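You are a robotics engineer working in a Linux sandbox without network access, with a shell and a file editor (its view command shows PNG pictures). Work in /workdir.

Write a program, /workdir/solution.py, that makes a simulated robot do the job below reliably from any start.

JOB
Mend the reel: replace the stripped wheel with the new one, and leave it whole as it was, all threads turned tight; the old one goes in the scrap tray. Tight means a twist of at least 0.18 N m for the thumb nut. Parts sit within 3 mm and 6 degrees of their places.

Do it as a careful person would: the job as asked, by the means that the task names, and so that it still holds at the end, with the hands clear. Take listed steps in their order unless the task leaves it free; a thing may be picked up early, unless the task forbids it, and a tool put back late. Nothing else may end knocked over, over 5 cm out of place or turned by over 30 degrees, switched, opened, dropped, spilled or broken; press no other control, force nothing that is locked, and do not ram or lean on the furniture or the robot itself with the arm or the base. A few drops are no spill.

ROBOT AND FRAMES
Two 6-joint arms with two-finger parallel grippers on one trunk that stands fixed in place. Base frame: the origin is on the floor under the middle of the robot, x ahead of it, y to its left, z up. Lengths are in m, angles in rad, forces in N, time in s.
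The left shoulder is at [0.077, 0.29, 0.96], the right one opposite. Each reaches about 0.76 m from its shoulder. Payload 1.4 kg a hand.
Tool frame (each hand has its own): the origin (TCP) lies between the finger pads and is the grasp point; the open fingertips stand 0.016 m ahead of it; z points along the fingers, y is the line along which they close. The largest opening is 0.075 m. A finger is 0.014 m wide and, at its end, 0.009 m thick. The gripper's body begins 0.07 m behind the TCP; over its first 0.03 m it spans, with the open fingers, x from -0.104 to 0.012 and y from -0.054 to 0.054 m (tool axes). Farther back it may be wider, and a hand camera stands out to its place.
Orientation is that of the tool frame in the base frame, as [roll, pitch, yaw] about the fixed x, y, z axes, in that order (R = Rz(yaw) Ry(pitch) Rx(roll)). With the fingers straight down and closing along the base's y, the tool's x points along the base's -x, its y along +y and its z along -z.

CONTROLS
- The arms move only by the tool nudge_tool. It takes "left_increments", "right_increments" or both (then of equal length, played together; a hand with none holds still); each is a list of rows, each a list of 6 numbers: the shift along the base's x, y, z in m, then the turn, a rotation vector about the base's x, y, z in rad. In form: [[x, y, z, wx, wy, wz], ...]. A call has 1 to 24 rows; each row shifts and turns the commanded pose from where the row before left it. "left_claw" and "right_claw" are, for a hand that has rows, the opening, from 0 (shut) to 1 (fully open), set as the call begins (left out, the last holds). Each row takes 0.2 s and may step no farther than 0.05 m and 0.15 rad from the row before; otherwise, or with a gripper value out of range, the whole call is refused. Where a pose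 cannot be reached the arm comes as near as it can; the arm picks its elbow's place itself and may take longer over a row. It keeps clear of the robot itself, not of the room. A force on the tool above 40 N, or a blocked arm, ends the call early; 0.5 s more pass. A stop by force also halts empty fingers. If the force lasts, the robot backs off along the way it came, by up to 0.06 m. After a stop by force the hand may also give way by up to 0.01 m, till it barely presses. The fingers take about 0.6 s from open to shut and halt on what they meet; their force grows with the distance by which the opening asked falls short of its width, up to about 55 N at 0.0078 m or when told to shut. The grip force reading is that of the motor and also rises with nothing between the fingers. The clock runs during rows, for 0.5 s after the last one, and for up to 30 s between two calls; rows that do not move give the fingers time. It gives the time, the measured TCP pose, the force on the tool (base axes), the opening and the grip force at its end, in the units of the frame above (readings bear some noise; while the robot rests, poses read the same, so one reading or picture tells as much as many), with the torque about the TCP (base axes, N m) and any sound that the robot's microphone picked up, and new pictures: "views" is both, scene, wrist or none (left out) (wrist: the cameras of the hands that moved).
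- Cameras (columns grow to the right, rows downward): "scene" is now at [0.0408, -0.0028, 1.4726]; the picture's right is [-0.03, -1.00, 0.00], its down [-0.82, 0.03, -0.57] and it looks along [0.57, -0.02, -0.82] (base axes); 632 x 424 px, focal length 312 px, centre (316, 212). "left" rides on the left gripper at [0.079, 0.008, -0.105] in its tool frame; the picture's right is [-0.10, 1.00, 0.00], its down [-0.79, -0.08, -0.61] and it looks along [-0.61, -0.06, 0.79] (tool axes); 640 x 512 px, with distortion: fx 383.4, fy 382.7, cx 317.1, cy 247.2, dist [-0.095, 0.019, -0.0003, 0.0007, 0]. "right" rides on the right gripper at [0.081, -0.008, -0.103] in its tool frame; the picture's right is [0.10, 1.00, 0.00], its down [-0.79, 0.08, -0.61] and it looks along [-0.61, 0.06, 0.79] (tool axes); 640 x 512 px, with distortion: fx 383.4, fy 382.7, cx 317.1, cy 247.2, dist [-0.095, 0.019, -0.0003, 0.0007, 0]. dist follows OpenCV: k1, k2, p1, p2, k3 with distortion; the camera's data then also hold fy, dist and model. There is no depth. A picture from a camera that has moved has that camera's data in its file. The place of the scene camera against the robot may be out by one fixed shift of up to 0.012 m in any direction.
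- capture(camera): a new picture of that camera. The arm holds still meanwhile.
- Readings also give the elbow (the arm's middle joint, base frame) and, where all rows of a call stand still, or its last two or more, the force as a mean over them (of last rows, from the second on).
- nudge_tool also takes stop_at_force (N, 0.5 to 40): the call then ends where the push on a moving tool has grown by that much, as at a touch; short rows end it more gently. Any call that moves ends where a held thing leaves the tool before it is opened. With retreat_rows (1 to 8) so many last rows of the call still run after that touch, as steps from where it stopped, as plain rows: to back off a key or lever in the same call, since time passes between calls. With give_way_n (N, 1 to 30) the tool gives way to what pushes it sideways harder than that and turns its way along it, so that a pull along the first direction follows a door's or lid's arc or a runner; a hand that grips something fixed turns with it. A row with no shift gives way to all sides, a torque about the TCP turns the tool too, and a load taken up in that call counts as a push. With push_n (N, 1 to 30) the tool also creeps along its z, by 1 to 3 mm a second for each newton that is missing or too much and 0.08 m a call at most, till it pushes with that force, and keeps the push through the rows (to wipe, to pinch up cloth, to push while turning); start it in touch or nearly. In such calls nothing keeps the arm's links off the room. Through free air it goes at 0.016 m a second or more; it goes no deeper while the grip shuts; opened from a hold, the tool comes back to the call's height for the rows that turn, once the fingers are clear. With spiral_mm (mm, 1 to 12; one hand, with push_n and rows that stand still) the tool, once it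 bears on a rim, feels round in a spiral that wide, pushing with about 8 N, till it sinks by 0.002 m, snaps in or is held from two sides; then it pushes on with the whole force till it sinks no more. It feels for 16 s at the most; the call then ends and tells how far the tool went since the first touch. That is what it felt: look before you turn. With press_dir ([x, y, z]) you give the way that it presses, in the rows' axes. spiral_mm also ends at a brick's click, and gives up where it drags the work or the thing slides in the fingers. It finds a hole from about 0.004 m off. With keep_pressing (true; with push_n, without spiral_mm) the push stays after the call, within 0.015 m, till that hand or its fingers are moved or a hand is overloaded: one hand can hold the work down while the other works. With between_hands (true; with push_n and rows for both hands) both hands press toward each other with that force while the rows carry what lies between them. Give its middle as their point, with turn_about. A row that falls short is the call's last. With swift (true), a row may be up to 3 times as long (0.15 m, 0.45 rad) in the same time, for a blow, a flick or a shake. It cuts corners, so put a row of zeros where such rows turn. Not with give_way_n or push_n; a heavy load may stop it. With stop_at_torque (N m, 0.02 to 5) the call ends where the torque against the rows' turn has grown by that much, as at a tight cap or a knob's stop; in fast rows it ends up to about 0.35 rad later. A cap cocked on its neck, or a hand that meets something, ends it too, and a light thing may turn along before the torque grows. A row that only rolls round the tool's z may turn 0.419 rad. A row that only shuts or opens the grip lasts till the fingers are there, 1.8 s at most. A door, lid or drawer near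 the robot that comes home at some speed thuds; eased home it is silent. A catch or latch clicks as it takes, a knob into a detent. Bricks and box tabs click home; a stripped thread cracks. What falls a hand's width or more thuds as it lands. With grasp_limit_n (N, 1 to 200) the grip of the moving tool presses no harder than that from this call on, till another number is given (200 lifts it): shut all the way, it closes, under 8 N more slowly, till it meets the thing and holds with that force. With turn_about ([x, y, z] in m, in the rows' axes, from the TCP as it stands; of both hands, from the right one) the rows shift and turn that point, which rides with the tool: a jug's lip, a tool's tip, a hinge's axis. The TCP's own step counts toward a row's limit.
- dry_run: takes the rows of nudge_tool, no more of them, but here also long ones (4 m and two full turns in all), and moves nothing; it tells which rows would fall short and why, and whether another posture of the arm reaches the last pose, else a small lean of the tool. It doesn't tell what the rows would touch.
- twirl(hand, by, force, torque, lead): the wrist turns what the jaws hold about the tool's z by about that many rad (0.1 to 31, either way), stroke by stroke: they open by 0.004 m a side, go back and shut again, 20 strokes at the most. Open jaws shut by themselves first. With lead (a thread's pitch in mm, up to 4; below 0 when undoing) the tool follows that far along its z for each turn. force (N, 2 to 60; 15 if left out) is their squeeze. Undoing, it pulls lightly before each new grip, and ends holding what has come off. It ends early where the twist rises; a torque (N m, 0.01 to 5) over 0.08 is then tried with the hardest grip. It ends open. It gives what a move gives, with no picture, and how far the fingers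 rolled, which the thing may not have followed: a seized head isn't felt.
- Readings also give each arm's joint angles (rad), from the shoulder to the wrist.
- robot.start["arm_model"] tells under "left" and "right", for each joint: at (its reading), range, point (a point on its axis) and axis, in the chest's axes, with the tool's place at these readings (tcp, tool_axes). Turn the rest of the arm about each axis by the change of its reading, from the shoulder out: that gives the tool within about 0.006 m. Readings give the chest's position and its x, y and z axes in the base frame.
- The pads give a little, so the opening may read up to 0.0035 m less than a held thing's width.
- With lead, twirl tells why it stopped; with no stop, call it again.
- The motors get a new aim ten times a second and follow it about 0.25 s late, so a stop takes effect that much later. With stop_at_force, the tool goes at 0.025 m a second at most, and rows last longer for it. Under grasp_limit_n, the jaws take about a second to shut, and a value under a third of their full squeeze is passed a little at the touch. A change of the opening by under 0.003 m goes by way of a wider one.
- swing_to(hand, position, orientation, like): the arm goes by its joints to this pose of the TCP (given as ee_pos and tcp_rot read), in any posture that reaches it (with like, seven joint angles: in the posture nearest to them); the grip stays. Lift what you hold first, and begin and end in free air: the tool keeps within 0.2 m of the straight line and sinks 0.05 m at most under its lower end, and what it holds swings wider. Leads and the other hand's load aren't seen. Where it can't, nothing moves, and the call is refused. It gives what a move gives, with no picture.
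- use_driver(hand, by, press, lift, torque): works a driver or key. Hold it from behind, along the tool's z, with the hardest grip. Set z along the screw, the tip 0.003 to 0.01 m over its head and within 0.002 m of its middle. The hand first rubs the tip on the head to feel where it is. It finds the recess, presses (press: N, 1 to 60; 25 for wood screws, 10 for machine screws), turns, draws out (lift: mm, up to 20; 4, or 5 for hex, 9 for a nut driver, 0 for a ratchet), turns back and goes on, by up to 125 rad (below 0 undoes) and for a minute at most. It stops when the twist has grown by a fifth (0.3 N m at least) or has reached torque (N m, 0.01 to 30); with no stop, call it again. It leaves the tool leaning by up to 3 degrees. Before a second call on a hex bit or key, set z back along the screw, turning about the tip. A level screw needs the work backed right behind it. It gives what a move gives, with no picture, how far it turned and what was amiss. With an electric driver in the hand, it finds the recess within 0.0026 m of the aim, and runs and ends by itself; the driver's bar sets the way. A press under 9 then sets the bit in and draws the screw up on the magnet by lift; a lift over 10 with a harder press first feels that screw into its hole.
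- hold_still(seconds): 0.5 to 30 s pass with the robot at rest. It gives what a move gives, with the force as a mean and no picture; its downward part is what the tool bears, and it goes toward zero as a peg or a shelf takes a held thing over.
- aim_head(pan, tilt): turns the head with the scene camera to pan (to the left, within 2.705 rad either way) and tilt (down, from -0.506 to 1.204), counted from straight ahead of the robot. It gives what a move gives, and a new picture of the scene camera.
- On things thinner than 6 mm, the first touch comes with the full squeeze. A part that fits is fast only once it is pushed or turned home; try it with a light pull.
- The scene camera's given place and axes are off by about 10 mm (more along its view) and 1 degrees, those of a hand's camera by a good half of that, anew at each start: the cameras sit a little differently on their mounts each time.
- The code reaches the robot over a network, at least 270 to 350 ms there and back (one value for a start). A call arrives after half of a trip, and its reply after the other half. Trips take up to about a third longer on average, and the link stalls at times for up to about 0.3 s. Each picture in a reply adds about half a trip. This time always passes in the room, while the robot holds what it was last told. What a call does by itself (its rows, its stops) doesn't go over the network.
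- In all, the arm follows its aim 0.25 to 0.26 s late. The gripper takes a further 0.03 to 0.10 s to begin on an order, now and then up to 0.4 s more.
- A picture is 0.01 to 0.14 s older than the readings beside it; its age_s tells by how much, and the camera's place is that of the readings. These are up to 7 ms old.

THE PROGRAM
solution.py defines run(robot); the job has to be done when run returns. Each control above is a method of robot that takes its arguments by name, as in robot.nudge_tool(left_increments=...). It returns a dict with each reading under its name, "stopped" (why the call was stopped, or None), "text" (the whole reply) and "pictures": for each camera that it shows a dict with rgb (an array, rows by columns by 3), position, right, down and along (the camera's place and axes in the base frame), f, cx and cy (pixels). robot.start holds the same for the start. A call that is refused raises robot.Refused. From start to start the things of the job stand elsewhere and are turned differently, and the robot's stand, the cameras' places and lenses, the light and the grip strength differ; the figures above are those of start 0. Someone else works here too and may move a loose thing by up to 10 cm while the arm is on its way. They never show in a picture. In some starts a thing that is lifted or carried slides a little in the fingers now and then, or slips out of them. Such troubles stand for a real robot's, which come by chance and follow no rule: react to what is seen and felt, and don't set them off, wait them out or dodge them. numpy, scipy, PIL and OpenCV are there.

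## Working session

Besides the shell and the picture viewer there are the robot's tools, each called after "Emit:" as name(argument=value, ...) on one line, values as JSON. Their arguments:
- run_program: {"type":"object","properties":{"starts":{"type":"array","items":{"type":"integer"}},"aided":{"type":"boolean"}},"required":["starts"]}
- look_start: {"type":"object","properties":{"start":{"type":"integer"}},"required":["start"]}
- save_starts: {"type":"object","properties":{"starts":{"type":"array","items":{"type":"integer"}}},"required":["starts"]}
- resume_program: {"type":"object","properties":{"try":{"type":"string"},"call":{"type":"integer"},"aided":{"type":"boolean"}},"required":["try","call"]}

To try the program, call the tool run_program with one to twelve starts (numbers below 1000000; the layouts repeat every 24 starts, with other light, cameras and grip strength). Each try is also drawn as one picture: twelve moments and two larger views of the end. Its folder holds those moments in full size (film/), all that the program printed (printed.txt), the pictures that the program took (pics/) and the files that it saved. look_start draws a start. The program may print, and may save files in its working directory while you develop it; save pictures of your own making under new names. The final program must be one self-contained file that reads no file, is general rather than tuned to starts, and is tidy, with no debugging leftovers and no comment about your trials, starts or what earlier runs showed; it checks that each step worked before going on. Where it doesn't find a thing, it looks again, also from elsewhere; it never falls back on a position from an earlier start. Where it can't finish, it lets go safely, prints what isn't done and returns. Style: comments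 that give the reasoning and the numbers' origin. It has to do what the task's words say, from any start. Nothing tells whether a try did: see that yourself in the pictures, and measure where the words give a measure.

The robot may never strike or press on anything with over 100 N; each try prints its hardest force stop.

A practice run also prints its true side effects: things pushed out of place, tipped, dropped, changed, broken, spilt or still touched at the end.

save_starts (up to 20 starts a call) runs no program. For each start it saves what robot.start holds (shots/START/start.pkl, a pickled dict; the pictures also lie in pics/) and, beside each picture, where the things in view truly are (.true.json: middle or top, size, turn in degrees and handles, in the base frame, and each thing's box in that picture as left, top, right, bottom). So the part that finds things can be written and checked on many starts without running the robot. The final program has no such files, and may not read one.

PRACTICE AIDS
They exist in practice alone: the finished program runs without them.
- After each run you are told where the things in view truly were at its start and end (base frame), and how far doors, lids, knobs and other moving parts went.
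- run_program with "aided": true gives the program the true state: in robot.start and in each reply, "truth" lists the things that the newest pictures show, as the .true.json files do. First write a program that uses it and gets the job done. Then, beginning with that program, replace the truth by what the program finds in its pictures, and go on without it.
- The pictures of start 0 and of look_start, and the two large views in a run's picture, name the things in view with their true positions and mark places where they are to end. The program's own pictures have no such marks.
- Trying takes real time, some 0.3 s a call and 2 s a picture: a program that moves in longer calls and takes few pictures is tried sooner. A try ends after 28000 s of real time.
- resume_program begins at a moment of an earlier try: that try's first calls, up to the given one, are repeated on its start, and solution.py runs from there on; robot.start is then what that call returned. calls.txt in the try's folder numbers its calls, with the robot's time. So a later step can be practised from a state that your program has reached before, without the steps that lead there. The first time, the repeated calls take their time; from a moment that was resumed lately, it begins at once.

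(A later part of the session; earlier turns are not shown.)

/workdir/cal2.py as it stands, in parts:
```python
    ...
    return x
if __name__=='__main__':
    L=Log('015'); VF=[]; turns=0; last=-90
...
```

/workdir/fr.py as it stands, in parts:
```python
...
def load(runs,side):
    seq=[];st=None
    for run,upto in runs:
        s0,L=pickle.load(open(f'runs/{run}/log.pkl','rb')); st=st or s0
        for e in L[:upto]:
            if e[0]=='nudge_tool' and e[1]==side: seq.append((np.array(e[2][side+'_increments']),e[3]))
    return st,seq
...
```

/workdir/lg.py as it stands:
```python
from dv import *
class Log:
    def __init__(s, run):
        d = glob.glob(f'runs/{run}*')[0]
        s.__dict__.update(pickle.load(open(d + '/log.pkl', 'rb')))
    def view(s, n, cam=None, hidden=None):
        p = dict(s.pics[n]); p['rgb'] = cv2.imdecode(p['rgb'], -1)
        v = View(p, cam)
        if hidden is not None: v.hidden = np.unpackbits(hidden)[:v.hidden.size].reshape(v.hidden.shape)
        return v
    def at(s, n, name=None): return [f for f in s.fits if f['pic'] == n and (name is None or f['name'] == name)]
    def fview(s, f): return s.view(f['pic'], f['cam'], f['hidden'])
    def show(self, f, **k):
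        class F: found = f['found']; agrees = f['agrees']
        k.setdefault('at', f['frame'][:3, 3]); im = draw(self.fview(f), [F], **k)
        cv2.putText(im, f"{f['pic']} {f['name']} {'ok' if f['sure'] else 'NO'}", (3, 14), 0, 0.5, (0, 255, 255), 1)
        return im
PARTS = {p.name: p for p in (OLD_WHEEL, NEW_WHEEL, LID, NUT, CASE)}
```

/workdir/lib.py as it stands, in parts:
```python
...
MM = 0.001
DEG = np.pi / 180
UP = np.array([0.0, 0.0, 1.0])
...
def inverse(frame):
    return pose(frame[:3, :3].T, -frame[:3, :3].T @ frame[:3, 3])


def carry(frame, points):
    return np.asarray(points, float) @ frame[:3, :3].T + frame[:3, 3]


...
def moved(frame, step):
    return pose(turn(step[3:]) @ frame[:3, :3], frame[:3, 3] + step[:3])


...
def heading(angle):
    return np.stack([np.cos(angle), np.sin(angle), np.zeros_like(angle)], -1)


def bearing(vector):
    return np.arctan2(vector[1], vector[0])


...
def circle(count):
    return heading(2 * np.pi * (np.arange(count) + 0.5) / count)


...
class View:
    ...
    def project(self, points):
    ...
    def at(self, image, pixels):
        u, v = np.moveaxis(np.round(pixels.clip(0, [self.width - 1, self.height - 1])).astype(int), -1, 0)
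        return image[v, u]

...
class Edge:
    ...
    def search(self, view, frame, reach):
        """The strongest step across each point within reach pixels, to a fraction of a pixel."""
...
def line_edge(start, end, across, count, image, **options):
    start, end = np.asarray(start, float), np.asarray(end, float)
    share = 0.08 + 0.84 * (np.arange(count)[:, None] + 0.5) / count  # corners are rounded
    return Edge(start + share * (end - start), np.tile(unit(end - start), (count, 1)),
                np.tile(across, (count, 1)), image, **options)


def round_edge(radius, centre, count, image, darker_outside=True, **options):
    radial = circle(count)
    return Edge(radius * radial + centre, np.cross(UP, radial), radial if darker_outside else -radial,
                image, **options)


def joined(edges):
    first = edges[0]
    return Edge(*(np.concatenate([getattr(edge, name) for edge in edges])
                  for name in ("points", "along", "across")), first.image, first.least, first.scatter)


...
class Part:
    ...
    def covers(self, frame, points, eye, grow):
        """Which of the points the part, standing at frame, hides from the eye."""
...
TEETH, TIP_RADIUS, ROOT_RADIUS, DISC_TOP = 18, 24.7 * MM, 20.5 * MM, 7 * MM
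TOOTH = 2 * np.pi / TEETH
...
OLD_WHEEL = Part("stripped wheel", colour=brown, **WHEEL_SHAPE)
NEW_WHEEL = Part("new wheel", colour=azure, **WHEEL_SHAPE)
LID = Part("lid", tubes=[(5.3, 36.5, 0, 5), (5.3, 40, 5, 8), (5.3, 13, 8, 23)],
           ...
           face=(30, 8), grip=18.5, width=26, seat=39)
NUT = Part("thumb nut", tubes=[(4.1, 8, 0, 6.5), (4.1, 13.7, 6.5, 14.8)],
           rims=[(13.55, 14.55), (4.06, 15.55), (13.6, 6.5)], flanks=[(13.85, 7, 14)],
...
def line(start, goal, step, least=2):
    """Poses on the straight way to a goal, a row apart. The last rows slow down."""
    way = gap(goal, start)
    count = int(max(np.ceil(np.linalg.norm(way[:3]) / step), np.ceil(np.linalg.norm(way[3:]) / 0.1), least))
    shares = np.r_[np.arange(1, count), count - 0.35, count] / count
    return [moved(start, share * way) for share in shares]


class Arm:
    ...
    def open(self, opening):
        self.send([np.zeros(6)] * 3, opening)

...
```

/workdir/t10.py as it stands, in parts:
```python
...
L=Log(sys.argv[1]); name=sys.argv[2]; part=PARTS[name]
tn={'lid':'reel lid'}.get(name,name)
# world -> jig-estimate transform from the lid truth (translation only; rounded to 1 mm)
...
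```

View /workdir/v.png

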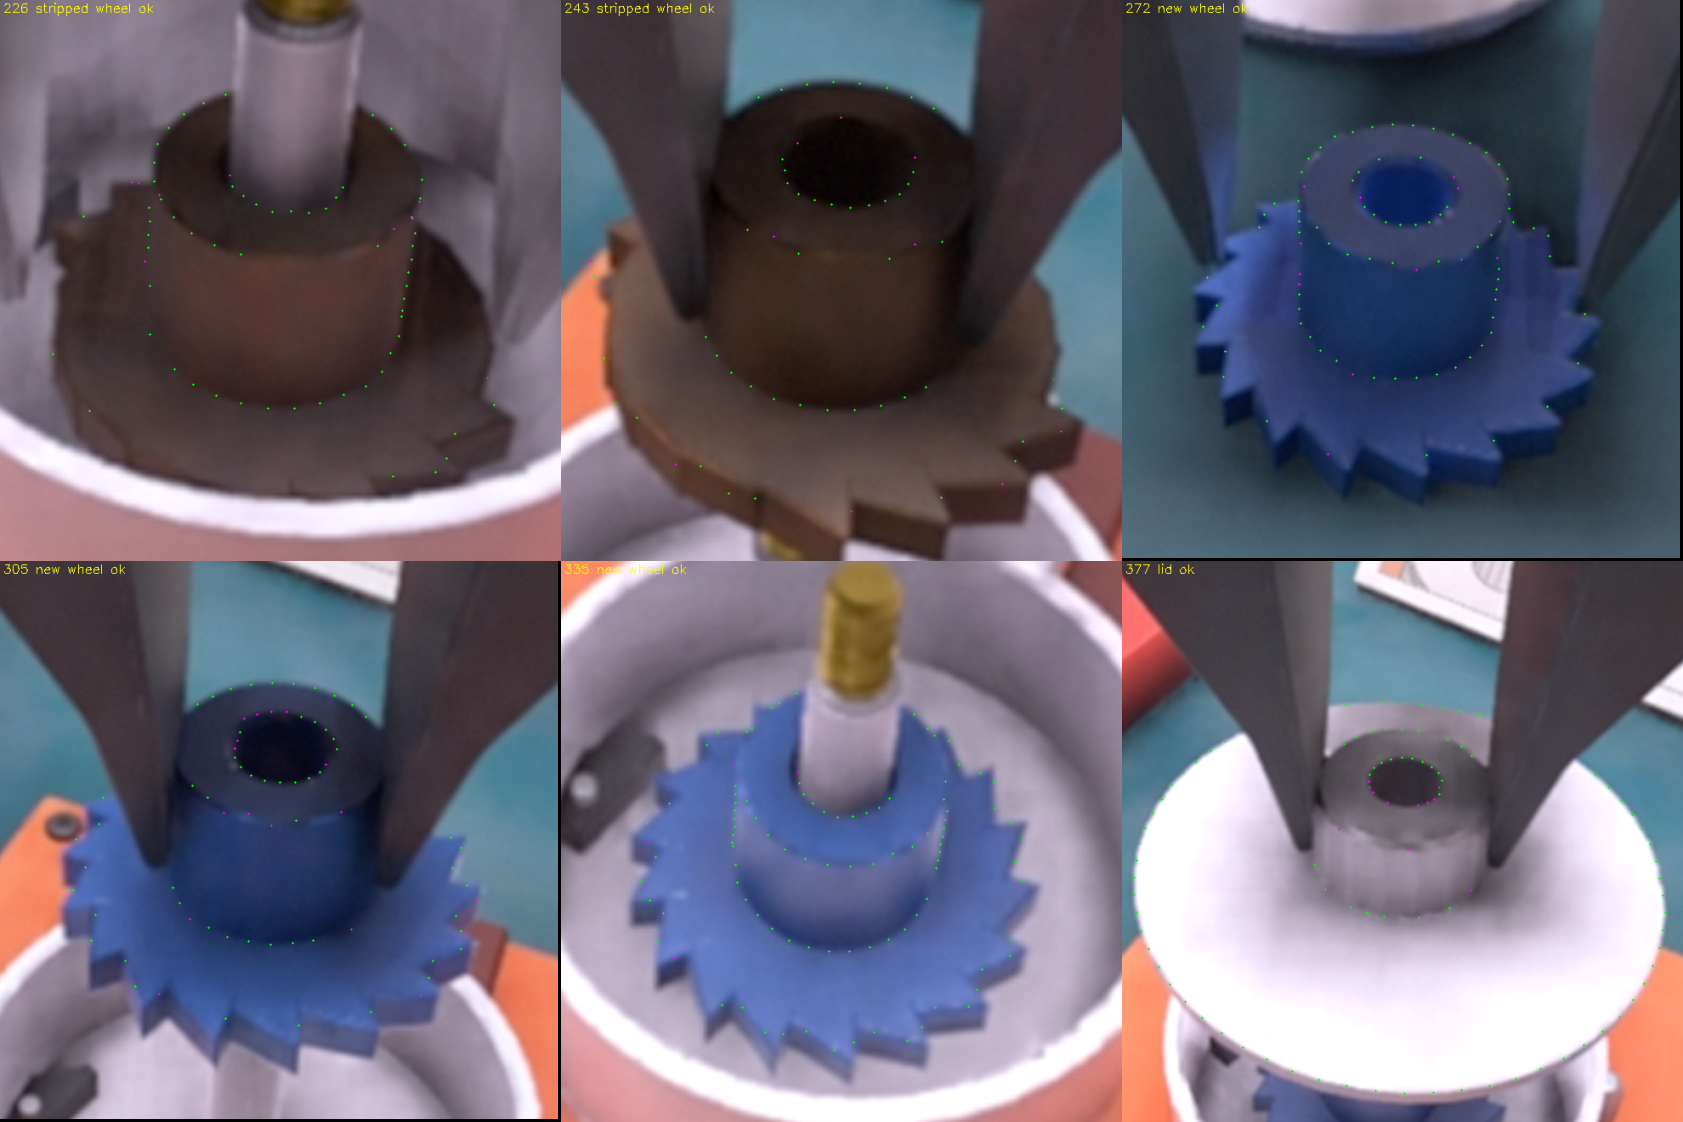

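```bash
cd /workdir && cat > cal3.py <<'EOF'
from lg import *
import lib,sys
from scipy.optimize import least_squares
def edges_of(p,kind,eye,image):
    o=dict(image=image,least=2.5); p=np.array(p)*MM; E=[]; tag=[]
    if kind=='wheel': rims=[(p[0],p[1]),(p[2],p[3]),(p[4],p[5])]; fl=(p[6],9*MM,23*MM)
    if kind=='lid': rims=[(p[0],p[1]),(p[2],p[3]),(p[4],p[5]),(p[7],p[8])]; fl=(p[6],10*MM,21*MM)
    if kind=='nut': rims=[(p[0],p[1]),(p[2],p[3]),(p[4],p[5])]; fl=(p[6],7.5*MM,13.5*MM)
    for i,(r,z) in enumerate(rims): E.append(round_edge(r,z*UP,70 if r>0.03 else 30,**o)); tag+=[i]*len(E[-1].points)
    for s in (-1,1):
        out=heading(bearing(eye)+s*np.arccos(fl[0]/np.hypot(*eye[:2]))); E.append(line_edge(fl[0]*out+fl[1]*UP,fl[0]*out+fl[2]*UP,out,6,**o)); tag+=[5]*6
    if kind=='wheel':
        for a in np.arange(TEETH)*TOOTH:
            tip,root,last=(r*heading(a+d)+p[9]*UP for r,d in ((p[7],0),(p[8],p[10]*1000*DEG),(p[8],p[10]*1000*DEG-TOOTH)))
            E+=[line_edge(last,tip,heading(a),3,**o),line_edge(root,tip,heading(a+np.pi/2),1,**o)]; tag+=[6,6,6,7]
    return joined(E),np.array(tag)
def calibrate(kind,items,p0,fixed=()):
    p=np.array(p0,float); X=np.zeros((len(items),6))
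    for R in (3,2,2,1.5):
        obs=[]
        for (v,F,prior,S,others,part),x in zip(items,X):
            G=moved(F,x); eye=carry(inverse(G),v.eye); e,tag=edges_of(p,kind,eye,v.tones)
            keep=~part.covers(G,carry(G,e.points),v.eye,-0.8*MM)
            for q,pl in others: keep&=~q.covers(pl,carry(G,e.points),v.eye,0.7*MM)
            f,n,vis,good=e.search(v,G,R); keep&=good; obs.append((keep,f[keep],n[keep],eye,tag[keep]))
        def res(y):
            pp=y[:len(p)]; XX=y[len(p):].reshape(-1,6); out=[]
            for (v,F,prior,S,_,_),x,(keep,f,n,eye,_) in zip(items,XX,obs):
                G=moved(F,x); out.append(((v.project(carry(G,edges_of(pp,kind,eye,None)[0].points[keep]))-f)*n).sum(1))
            for (v,F,prior,S,_,_),x in zip(items,XX):
                G=moved(F,x); out.append(np.r_[G[:3,3]-prior,G[:2,2]]/S*0.25)
            w=np.full(len(p),0.1); w[list(fixed)]=100
            return np.concatenate(out+[(pp-p0)*w])
        s=least_squares(res,np.r_[p,X.ravel()],loss='soft_l1',f_scale=0.4,x_scale=np.r_[np.ones(len(p)),np.tile([1e-3]*3+[0.02]*3,len(X))],max_nfev=8)
        p=s.x[:len(p)]; X=s.x[len(p):].reshape(-1,6); print(R,p)
    e=res(s.x); tags=np.concatenate([o[4] for o in obs]); e=e[:len(tags)]
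    for t in np.unique(tags): print('  edge',t,(tags==t).sum(),'med',np.median(abs(e[tags==t])).round(2),'in',np.mean(abs(e[tags==t])<1).round(2))
    for (v,F,prior,S,_,_),x in zip(items,X): print('   ',(moved(F,x)[:3,3]-prior)*1e3,S[:3]*1e3)
    return p
def gather(runs,name,step=1):
    items=[]; part=PARTS[name]; half={'thumb nut':7.45,'lid':11.5}.get(name,12.4)*MM
    for run in runs:
        L=Log(run); jig=[f['jig'] for f in L.fits if 'jig' in f][0]
        off=np.mean([f['frame'][:3,3]-np.array(f['truth']['reel lid']['centre']) for f in L.fits if f['name']=='lid' and abs(f['frame'][2,3]-jig[2,3]-0.039)<0.001 and f['sure']],0); off[2]=jig[2,3]-0.74
        for f in list({f['pic']:f for f in L.fits if f['name']==name and f['sure']}.values())[::step]:
            T=f['truth'][{'lid':'reel lid'}.get(name,name)]; c=np.array(T['centre'])+off-half*UP; F=f['frame']; others=[(PARTS[n],q) for n,q in f['others']]
            far=np.linalg.norm((c-jig[:3,3])[:2])>0.02
            if f['pivot'] is not None:
                if far or T['tilt']>3: continue
                S=np.r_[[0.4*MM]*3,2*DEG,2*DEG]
            elif far: c[2]=jig[2,3]; S=np.r_[3*MM,3*MM,1*MM,0.4*DEG,0.4*DEG]
            else:
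                ref=(L.at(f['pic'],'case')+L.at(f['pic'],'lid'))
                if name!='lid': c[:2]=ref[0]['frame'][:2,3]
                if name!='thumb nut': c[2]=jig[2,3]+part.seat
                S=np.r_[0.25*MM,0.25*MM,0.3*MM,0.3*DEG,0.3*DEG]
            items.append((L.fview(f),F,c,S,others,part))
    return items
if __name__=='__main__':
    runs=sys.argv[2:]
    if sys.argv[1]=='wheel': calibrate('wheel',gather(runs,'new wheel'),[11.8,25,5.6,25,11.9,7,12,24.7,20.5,7,0])
    if sys.argv[1]=='lid': calibrate('lid',gather(runs,'lid',4),[40.1,8,13,8.5,12.6,23,13,5.6,23])
    if sys.argv[1]=='nut': calibrate('nut',gather(runs,'thumb nut',3),[13.55,14.55,4.06,15.55,13.6,6.5,13.85])
EOF
time python3 cal3.py wheel 015; python3 cal3.py lid 015; python3 cal3.py nut 015
```

```text
3 [11.6  25.66  5.6  25.93 12.03  7.55 11.92 25.41 20.89  6.6   0.24]
2 [11.57 25.75  5.69 26.08 11.91  7.46 11.74 25.22 20.95  6.64  0.78]
2 [11.57 25.75  5.72 26.07 11.91  7.45 11.67 25.32 20.92  6.64  0.11]
1.5 [11.57 25.73  5.76 26.04 11.89  7.4  11.68 25.34 20.91  6.62 -0.04]
  edge 0 213 med 0.31 in 0.88
  edge 1 240 med 0.27 in 0.91
  edge 2 128 med 0.15 in 0.97
  edge 5 42 med 0.67 in 0.76
  edge 6 373 med 0.3 in 0.93
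  edge 7 126 med 0.25 in 0.93
    [-0.58  0.53  1.42] [3. 3. 1.]
    [-0.33  0.6   0.78] [3. 3. 1.]
    [-0.27  0.57  0.67] [3. 3. 1.]
    [-0.25  0.13 -0.37] [0.4 0.4 0.4]
    [0.29 0.36 0.12] [0.4 0.4 0.4]
    [-0.1  -0.14 -0.04] [0.4 0.4 0.4]
    [-0.26 -0.56 -0.06] [0.4 0.4 0.4]
    [ 0.24 -0.15  0.46] [0.4 0.4 0.4]
    [-0.17 -0.01 -0.43] [0.4 0.4 0.4]
    [ 0.1   0.24 -0.03] [0.25 0.25 0.3 ]
3 [40.16  7.82 13.12  8.98 12.42 23.33 13.28  5.3  23.28]
2 [40.15  7.94 13.35  9.56 12.33 23.51 13.39  5.31 23.41]
2 [40.16  7.94 13.44  9.73 12.33 23.52 13.39  5.32 23.42]
1.5 [40.16  7.93 13.48  9.78 12.31 23.49 13.39  5.32 23.41]
  edge 0 783 med 0.12 in 0.98
  edge 1 216 med 0.26 in 0.94
  edge 2 232 med 0.22 in 0.91
  edge 3 204 med 0.12 in 0.99
  edge 5 138 med 0.19 in 0.97
    [-0.08  0.13 -0.01] [0.25 0.25 0.3 ]
    [-0.35 -0.11  0.06] [0.25 0.25 0.3 ]
    [ 0.04 -0.12 -0.07] [0.25 0.25 0.3 ]
    [-0.6   0.1   0.03] [0.25 0.25 0.3 ]
    [ 0.25  0.16 -0.11] [0.25 0.25 0.3 ]
    [ 0.49 -0.18 -0.07] [0.25 0.25 0.3 ]
    [ 0.81 -1.93  0.59] [3. 3. 1.]
    [-0.31 -0.44  0.24] [0.4 0.4 0.4]
    [-0.08 -0.31 -0.02] [0.25 0.25 0.3 ]
    [-0.04 -0.3   0.  ] [0.25 0.25 0.3 ]
    [ 0.09 -0.32 -0.08] [0.25 0.25 0.3 ]
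    [ 0.06 -0.41  0.05] [0.25 0.25 0.3 ]
    [ 0.15  0.53 -0.02] [0.25 0.25 0.3 ]
    [0.17 0.53 0.09] [0.25 0.25 0.3 ]
3 [13.87 14.55  4.21 15.4  13.83  6.07 13.78]
2 [13.71 14.61  4.15 15.62 13.85  6.56 13.82]
2 [13.55 14.59  4.1  15.57 13.78  6.88 13.75]
1.5 [13.53 14.68  4.09 15.68 13.81  7.   13.74]
  edge 0 316 med 0.17 in 0.98
  edge 1 403 med 0.1 in 0.99
  edge 2 162 med 0.23 in 0.88
  edge 5 79 med 0.17 in 0.97
    [-0.06 -0.07  0.1 ] [0.25 0.25 0.3 ]
    [-0.44 -0.06 -0.67] [0.25 0.25 0.3 ]
    [-0.27 -0.21 -0.04] [0.25 0.25 0.3 ]
    [-0.47 -0.03 -0.02] [0.25 0.25 0.3 ]
    [-0.22  0.11 -0.23] [0.25 0.25 0.3 ]
    [0.3  0.18 0.07] [0.25 0.25 0.3 ]
    [-1.34  0.57  0.68] [3. 3. 1.]
    [0.7  0.6  0.36] [0.4 0.4 0.4]
    [ 0.32 -0.05  0.18] [0.4 0.4 0.4]
    [ 0.1  -0.36 -0.28] [0.4 0.4 0.4]
    [-0.2  -0.27 -0.24] [0.4 0.4 0.4]
    [ 0.07  0.6  -0.06] [0.4 0.4 0.4]
    [0.05 0.29 0.26] [0.4 0.4 0.4]
    [-0.04  0.2   0.29] [0.4 0.4 0.4]
real	1m12.819s
user	1m14.691s
sys	0m0.280s
```

```bash
cd /workdir && cat > t12.py <<'EOF'
from lg import *
D=pickle.load(open('D.pkl','rb'))
def sim(qlong=0.006,qcall=0.0005,rp=0.6,rr=2,rlong=3,thr=1.5e-3,show=False):
    x=np.r_[np.zeros(6),np.array([3,11,7.5,4,4,5])*1e-3]; P=np.diag(np.r_[[8e-3]*6,0.4*x[6:]]**2); E=[]
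    for d in D:
        trav=np.abs(d['dq'][:4]).max()
        P[:6,:6]+=np.eye(6)*((qlong*trav)**2+qcall**2)
        if not d['free'] or 405<d['n']<412: continue
        s=np.sign(d['dq']); use=(np.abs(d['dq'])>thr)&(s==np.sign(d['dc']))
        if trav>0.1: use&=np.sign(d['last'])==s
        if not use.any(): continue
        Ji=np.linalg.inv(d['J']); R=Ji@np.diag(np.r_[[rp*1e-3]*3,[rr*1e-3]*3]**2)@Ji.T+np.eye(6)*(1e-3**2+(rlong*1e-3*min(trav/0.2,1))**2)
        H=np.c_[np.eye(6),np.diag(s)][use]; inn=d['lead'][use]-H@x
        if use[1:4].all() and trav<0.1:
            r=np.zeros(6); r[use]=inn; E.append((d['J']@r)[:3]*1e3)
        S=H@P@H.T+R[np.ix_(use,use)]; K=P@H.T@np.linalg.inv(S); x=x+K@inn; P=P-K@H@P
        if show and d['n']%25==0: print(d['n'],x*1e3)
    E=np.array(E); return np.sqrt((E**2).mean(0)),len(E),x[6:]*1e3
sim(show=True)
for k in [{},dict(qcall=0),dict(qcall=0.001),dict(qcall=0.002),dict(qlong=0.003),dict(qlong=0.012),dict(rlong=0),dict(rlong=8),dict(rp=1),dict(rp=0.3),dict(rr=4),dict(thr=3e-3)]: print(k,*sim(**k))
EOF
python3 t12.py
```

```text
25 [ 1.91 -2.1  -2.55 -1.21  3.34  2.34  2.44 13.71  8.8   3.6   4.09  5.82]
75 [ 6.91  2.53 -0.42  1.14  1.75  8.47  2.    9.06  6.55  1.92  4.36  5.4 ]
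100 [ 7.55  2.98  5.79 -2.06  2.03  8.27  1.89  8.5   6.03  1.67  4.48  5.64]
150 [ 7.74  3.01  5.21 -2.39  0.57  9.71  1.79  7.12  5.68  1.75  4.86  5.72]
175 [ 8.09 -0.99  5.62 -5.73  3.21  7.42  1.85  8.16  6.33  1.94  4.86  5.52]
200 [ 9.08 -7.16  7.2  -2.4   5.21  4.14  1.92  9.47  7.08  2.46  4.64  5.51]
225 [ 12.21  -5.23  12.64 -10.15   4.09   3.62   1.95  10.14   7.41   2.67   4.42   5.41]
275 [  4.95  -8.9   17.84 -12.35   3.53   4.33   1.8   11.1    7.58   3.05   3.97   5.04]
300 [  8.34 -10.4   11.72  -7.52   4.74  11.15   1.68  11.28   7.48   3.13   3.72   5.01]
350 [  1.94  -6.65  23.7  -13.85  -1.03   5.71   1.71  11.4    7.47   3.19   3.39   4.94]
425 [  6.2  -11.5   13.5   -6.37   3.28   9.53   1.62  12.1    7.68   3.44   3.22   4.83]
450 [  8.48 -10.78  15.9   -7.9    3.5    8.42   1.53  12.06   7.65   3.44   3.29   4.74]
500 [ 9.25 -7.76 12.48 -8.95  4.53 10.25  1.35 12.1   7.71  3.35  3.18  4.6 ]
525 [  8.5  -12.85  17.24  -6.79   4.51   8.07   1.33  12.15   7.73   3.32   3.2    4.52]
{} [1.03 0.71 1.95] 121 [ 1.21 12.26  7.76  3.27  3.17  4.33]
{'qcall': 0} [0.98 0.74 1.9 ] 121 [ 1.22 12.48  8.01  3.42  3.24  4.31]
{'qcall': 0.001} [1.12 0.73 2.11] 121 [ 1.21 12.06  7.52  3.11  3.08  4.32]
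{'qcall': 0.002} [1.29 0.8  2.43] 121 [ 1.22 11.9   7.13  2.91  2.93  4.28]
{'qlong': 0.003} [1.02 0.73 1.89] 121 [ 1.28 12.29  7.79  3.33  3.16  4.38]
{'qlong': 0.012} [1.04 0.69 2.02] 121 [ 1.11 12.21  7.69  3.18  3.19  4.26]
{'rlong': 0} [1.04 0.7  1.91] 121 [ 1.38 12.4   7.82  3.39  3.25  4.42]
{'rlong': 8} [1.04 0.76 2.02] 121 [ 1.01 12.08  7.52  3.06  3.1   4.23]
{'rp': 1} [1.09 0.74 1.87] 121 [ 1.26 12.11  8.04  3.02  3.17  4.3 ]
{'rp': 0.3} [1.08 0.72 2.09] 121 [ 1.14 12.26  7.49  3.67  3.18  4.38]
{'rr': 4} [1.01 0.71 1.84] 121 [ 1.3  12.52  8.03  3.97  3.4   4.54]
{'thr': 0.003} [1.03 0.68 2.  ] 92 [ 2.51 12.3   7.68  3.43  4.    4.57]
```

```bash
cd /workdir && cat > t13.py <<'EOF'
from lg import *
D=pickle.load(open('D.pkl','rb'))
W,H=1700,230; im=np.full((H*6,W,3),255,np.uint8)
for j in range(6):
    y0=j*H+H//2
    for v in (-20,-10,0,10,20): cv2.line(im,(0,y0-v*3),(W,y0-v*3),(0,0,0) if v==0 else (220,220,220),1)
    for d in D:
        x=int(d['n']*3); dq=d['dq'][j]; long=np.abs(d['dq'][:4]).max()>0.1 or abs(d['dq'][5])>0.3
        c=(170,170,170) if abs(dq)<0.002 else (0,0,255) if dq>0 else (255,0,0)
        p=(x,int(y0-d['lead'][j]*3000))
        if not d['free']: cv2.drawMarker(im,p,c,cv2.MARKER_TILTED_CROSS,5)
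        else: cv2.circle(im,p,4 if long else 2,c,1 if long else -1)
    cv2.putText(im,f'j{j+1}',(3,y0-90),0,0.6,(0,0,0),1)
for n in range(0,560,50): cv2.putText(im,str(n),(n*3,H*6-5),0,0.4,(0,0,0),1)
cv2.imwrite('v.png',im)
EOF
python3 t13.py
```

```text
(no output)
```

View /workdir/v.png

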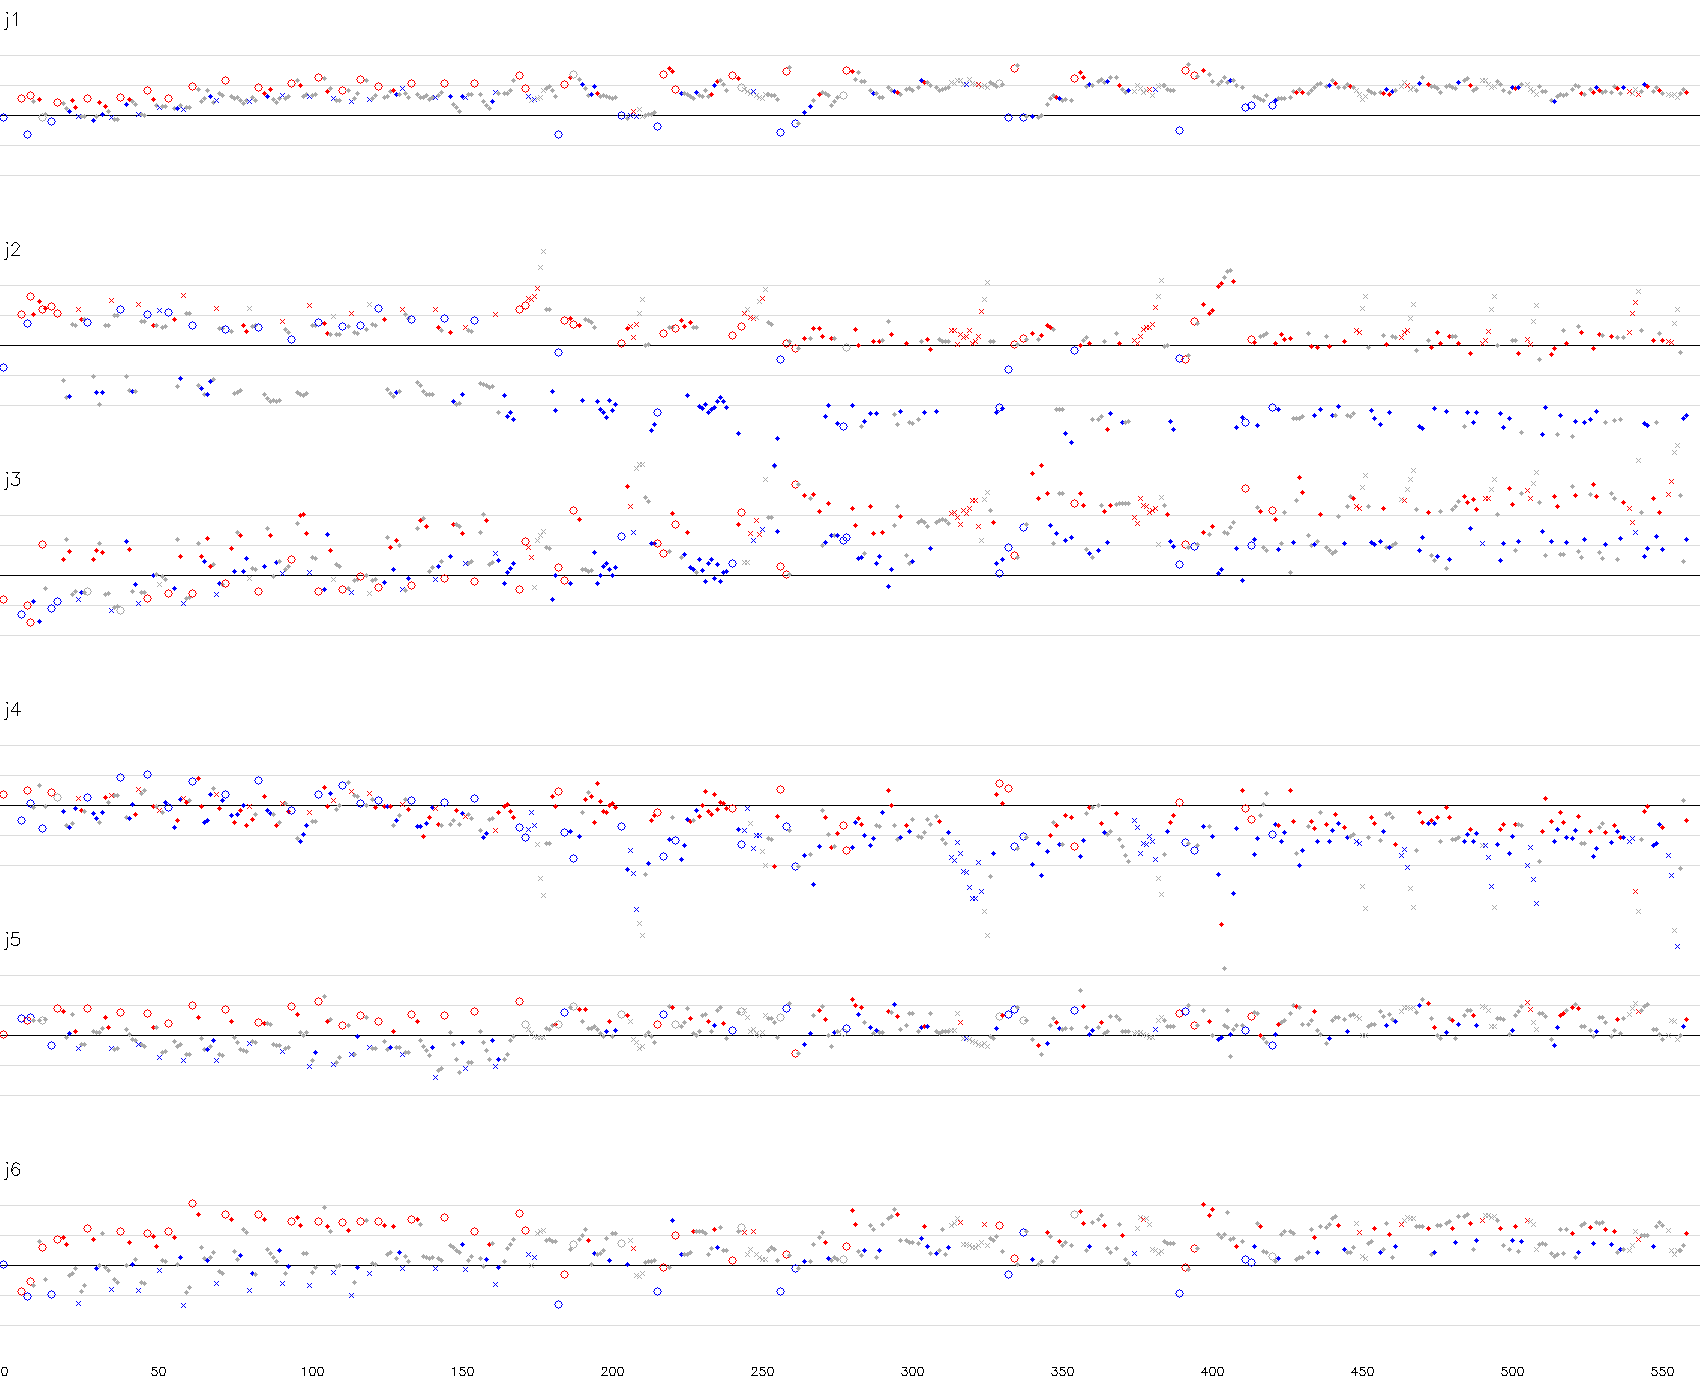

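```bash
cd /workdir && python3 - <<'EOF'
s=open('t12.py').read()
s=s.replace("        if trav>0.1: use&=np.sign(d['last'])==s\n","        if d['nrows']>10: s=np.sign(d['last']); use=(np.abs(d['last'])>3e-3); trav=1\n")
s=s.replace("E=np.array(E); return","E=np.array(E); return np.median(abs(E),0)*1.48,")
open('t12.py','w').write(s)
EOF
python3 t12.py
```

```text
25 [ 1.95 -2.04 -2.53 -1.02  3.18  2.23  2.54 13.61  8.25  3.52  3.99  5.86]
75 [ 6.07 -4.11  2.56  0.28  1.21  8.34  1.97 12.02  6.63  2.36  4.19  5.63]
100 [ 7.41 -5.44  8.03 -2.45  1.56  8.13  1.84 11.58  5.96  2.16  4.32  5.81]
150 [ 7.33 -4.82  8.07 -3.44  0.17  9.69  1.72 11.66  6.3   2.11  4.63  5.88]
175 [ 7.96 -3.29  5.86 -6.42  3.12  7.35  1.75 12.11  6.65  2.27  4.65  5.72]
200 [ 9.03 -6.55  7.46 -2.25  5.16  4.07  1.87 12.57  6.98  2.75  4.41  5.7 ]
225 [12.21 -7.59 12.72 -9.98  4.3   4.07  1.93 12.89  7.14  2.92  4.19  5.55]
275 [  4.95  -9.54  17.81 -11.8    3.61   4.56   1.78  13.18   7.17   3.29   3.78   5.15]
300 [  8.32 -10.2   11.81  -7.33   4.85  11.13   1.64  12.93   7.15   3.32   3.54   5.12]
350 [  2.06  -7.98  22.94 -12.88  -0.76   7.09   1.68  12.86   7.18   3.39   3.21   5.  ]
425 [  6.18 -11.7   13.12  -6.22   3.17   9.24   1.59  13.28   7.28   3.56   3.07   4.87]
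450 [  8.51 -10.77  15.5   -8.05   3.46   8.4    1.49  13.15   7.26   3.55   3.16   4.78]
500 [ 9.27 -7.22 12.51 -8.96  4.53 10.25  1.29 13.02  7.36  3.42  3.06  4.64]
525 [  8.5  -12.61  17.05  -6.94   4.54   8.07   1.28  13.     7.42   3.39   3.09   4.56]
{} [0.88 0.44 0.99] [0.93 0.7  1.29] 109 [ 1.15 13.04  7.44  3.32  3.06  4.37]
{'qcall': 0} [0.77 0.45 1.  ] [0.94 0.68 1.27] 109 [ 1.14 13.17  7.55  3.44  3.15  4.38]
{'qcall': 0.001} [0.84 0.41 1.  ] [0.98 0.72 1.37] 109 [ 1.13 12.91  7.29  3.19  2.96  4.36]
{'qcall': 0.002} [0.81 0.45 1.04] [1.06 0.76 1.55] 109 [ 1.13 12.8   7.1   3.06  2.8   4.3 ]
{'qlong': 0.003} [0.84 0.47 0.98] [0.93 0.72 1.29] 109 [ 1.24 13.03  7.49  3.39  3.06  4.43]
{'qlong': 0.012} [0.89 0.46 0.98] [0.92 0.68 1.31] 109 [ 1.03 13.02  7.37  3.22  3.08  4.3 ]
{'rlong': 0} [0.8  0.47 0.89] [0.91 0.69 1.24] 109 [ 1.44 13.07  7.52  3.39  3.27  4.48]
{'rlong': 8} [0.81 0.46 1.11] [0.96 0.76 1.37] 109 [ 0.88 12.91  7.29  3.08  2.88  4.21]
{'rp': 1} [0.89 0.44 1.07] [0.94 0.7  1.28] 109 [ 1.34 12.92  7.54  3.32  3.07  4.41]
{'rp': 0.3} [0.84 0.41 1.02] [0.95 0.7  1.34] 109 [ 1.   13.1   7.28  3.24  3.06  4.34]
{'rr': 4} [0.86 0.43 0.99] [0.92 0.69 1.25] 109 [ 1.24 13.18  7.52  3.42  3.4   4.52]
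{'thr': 0.003} [0.89 0.31 0.92] [0.86 0.64 1.33] 83 [ 2.63 13.16  7.51  3.57  4.01  4.61]
```

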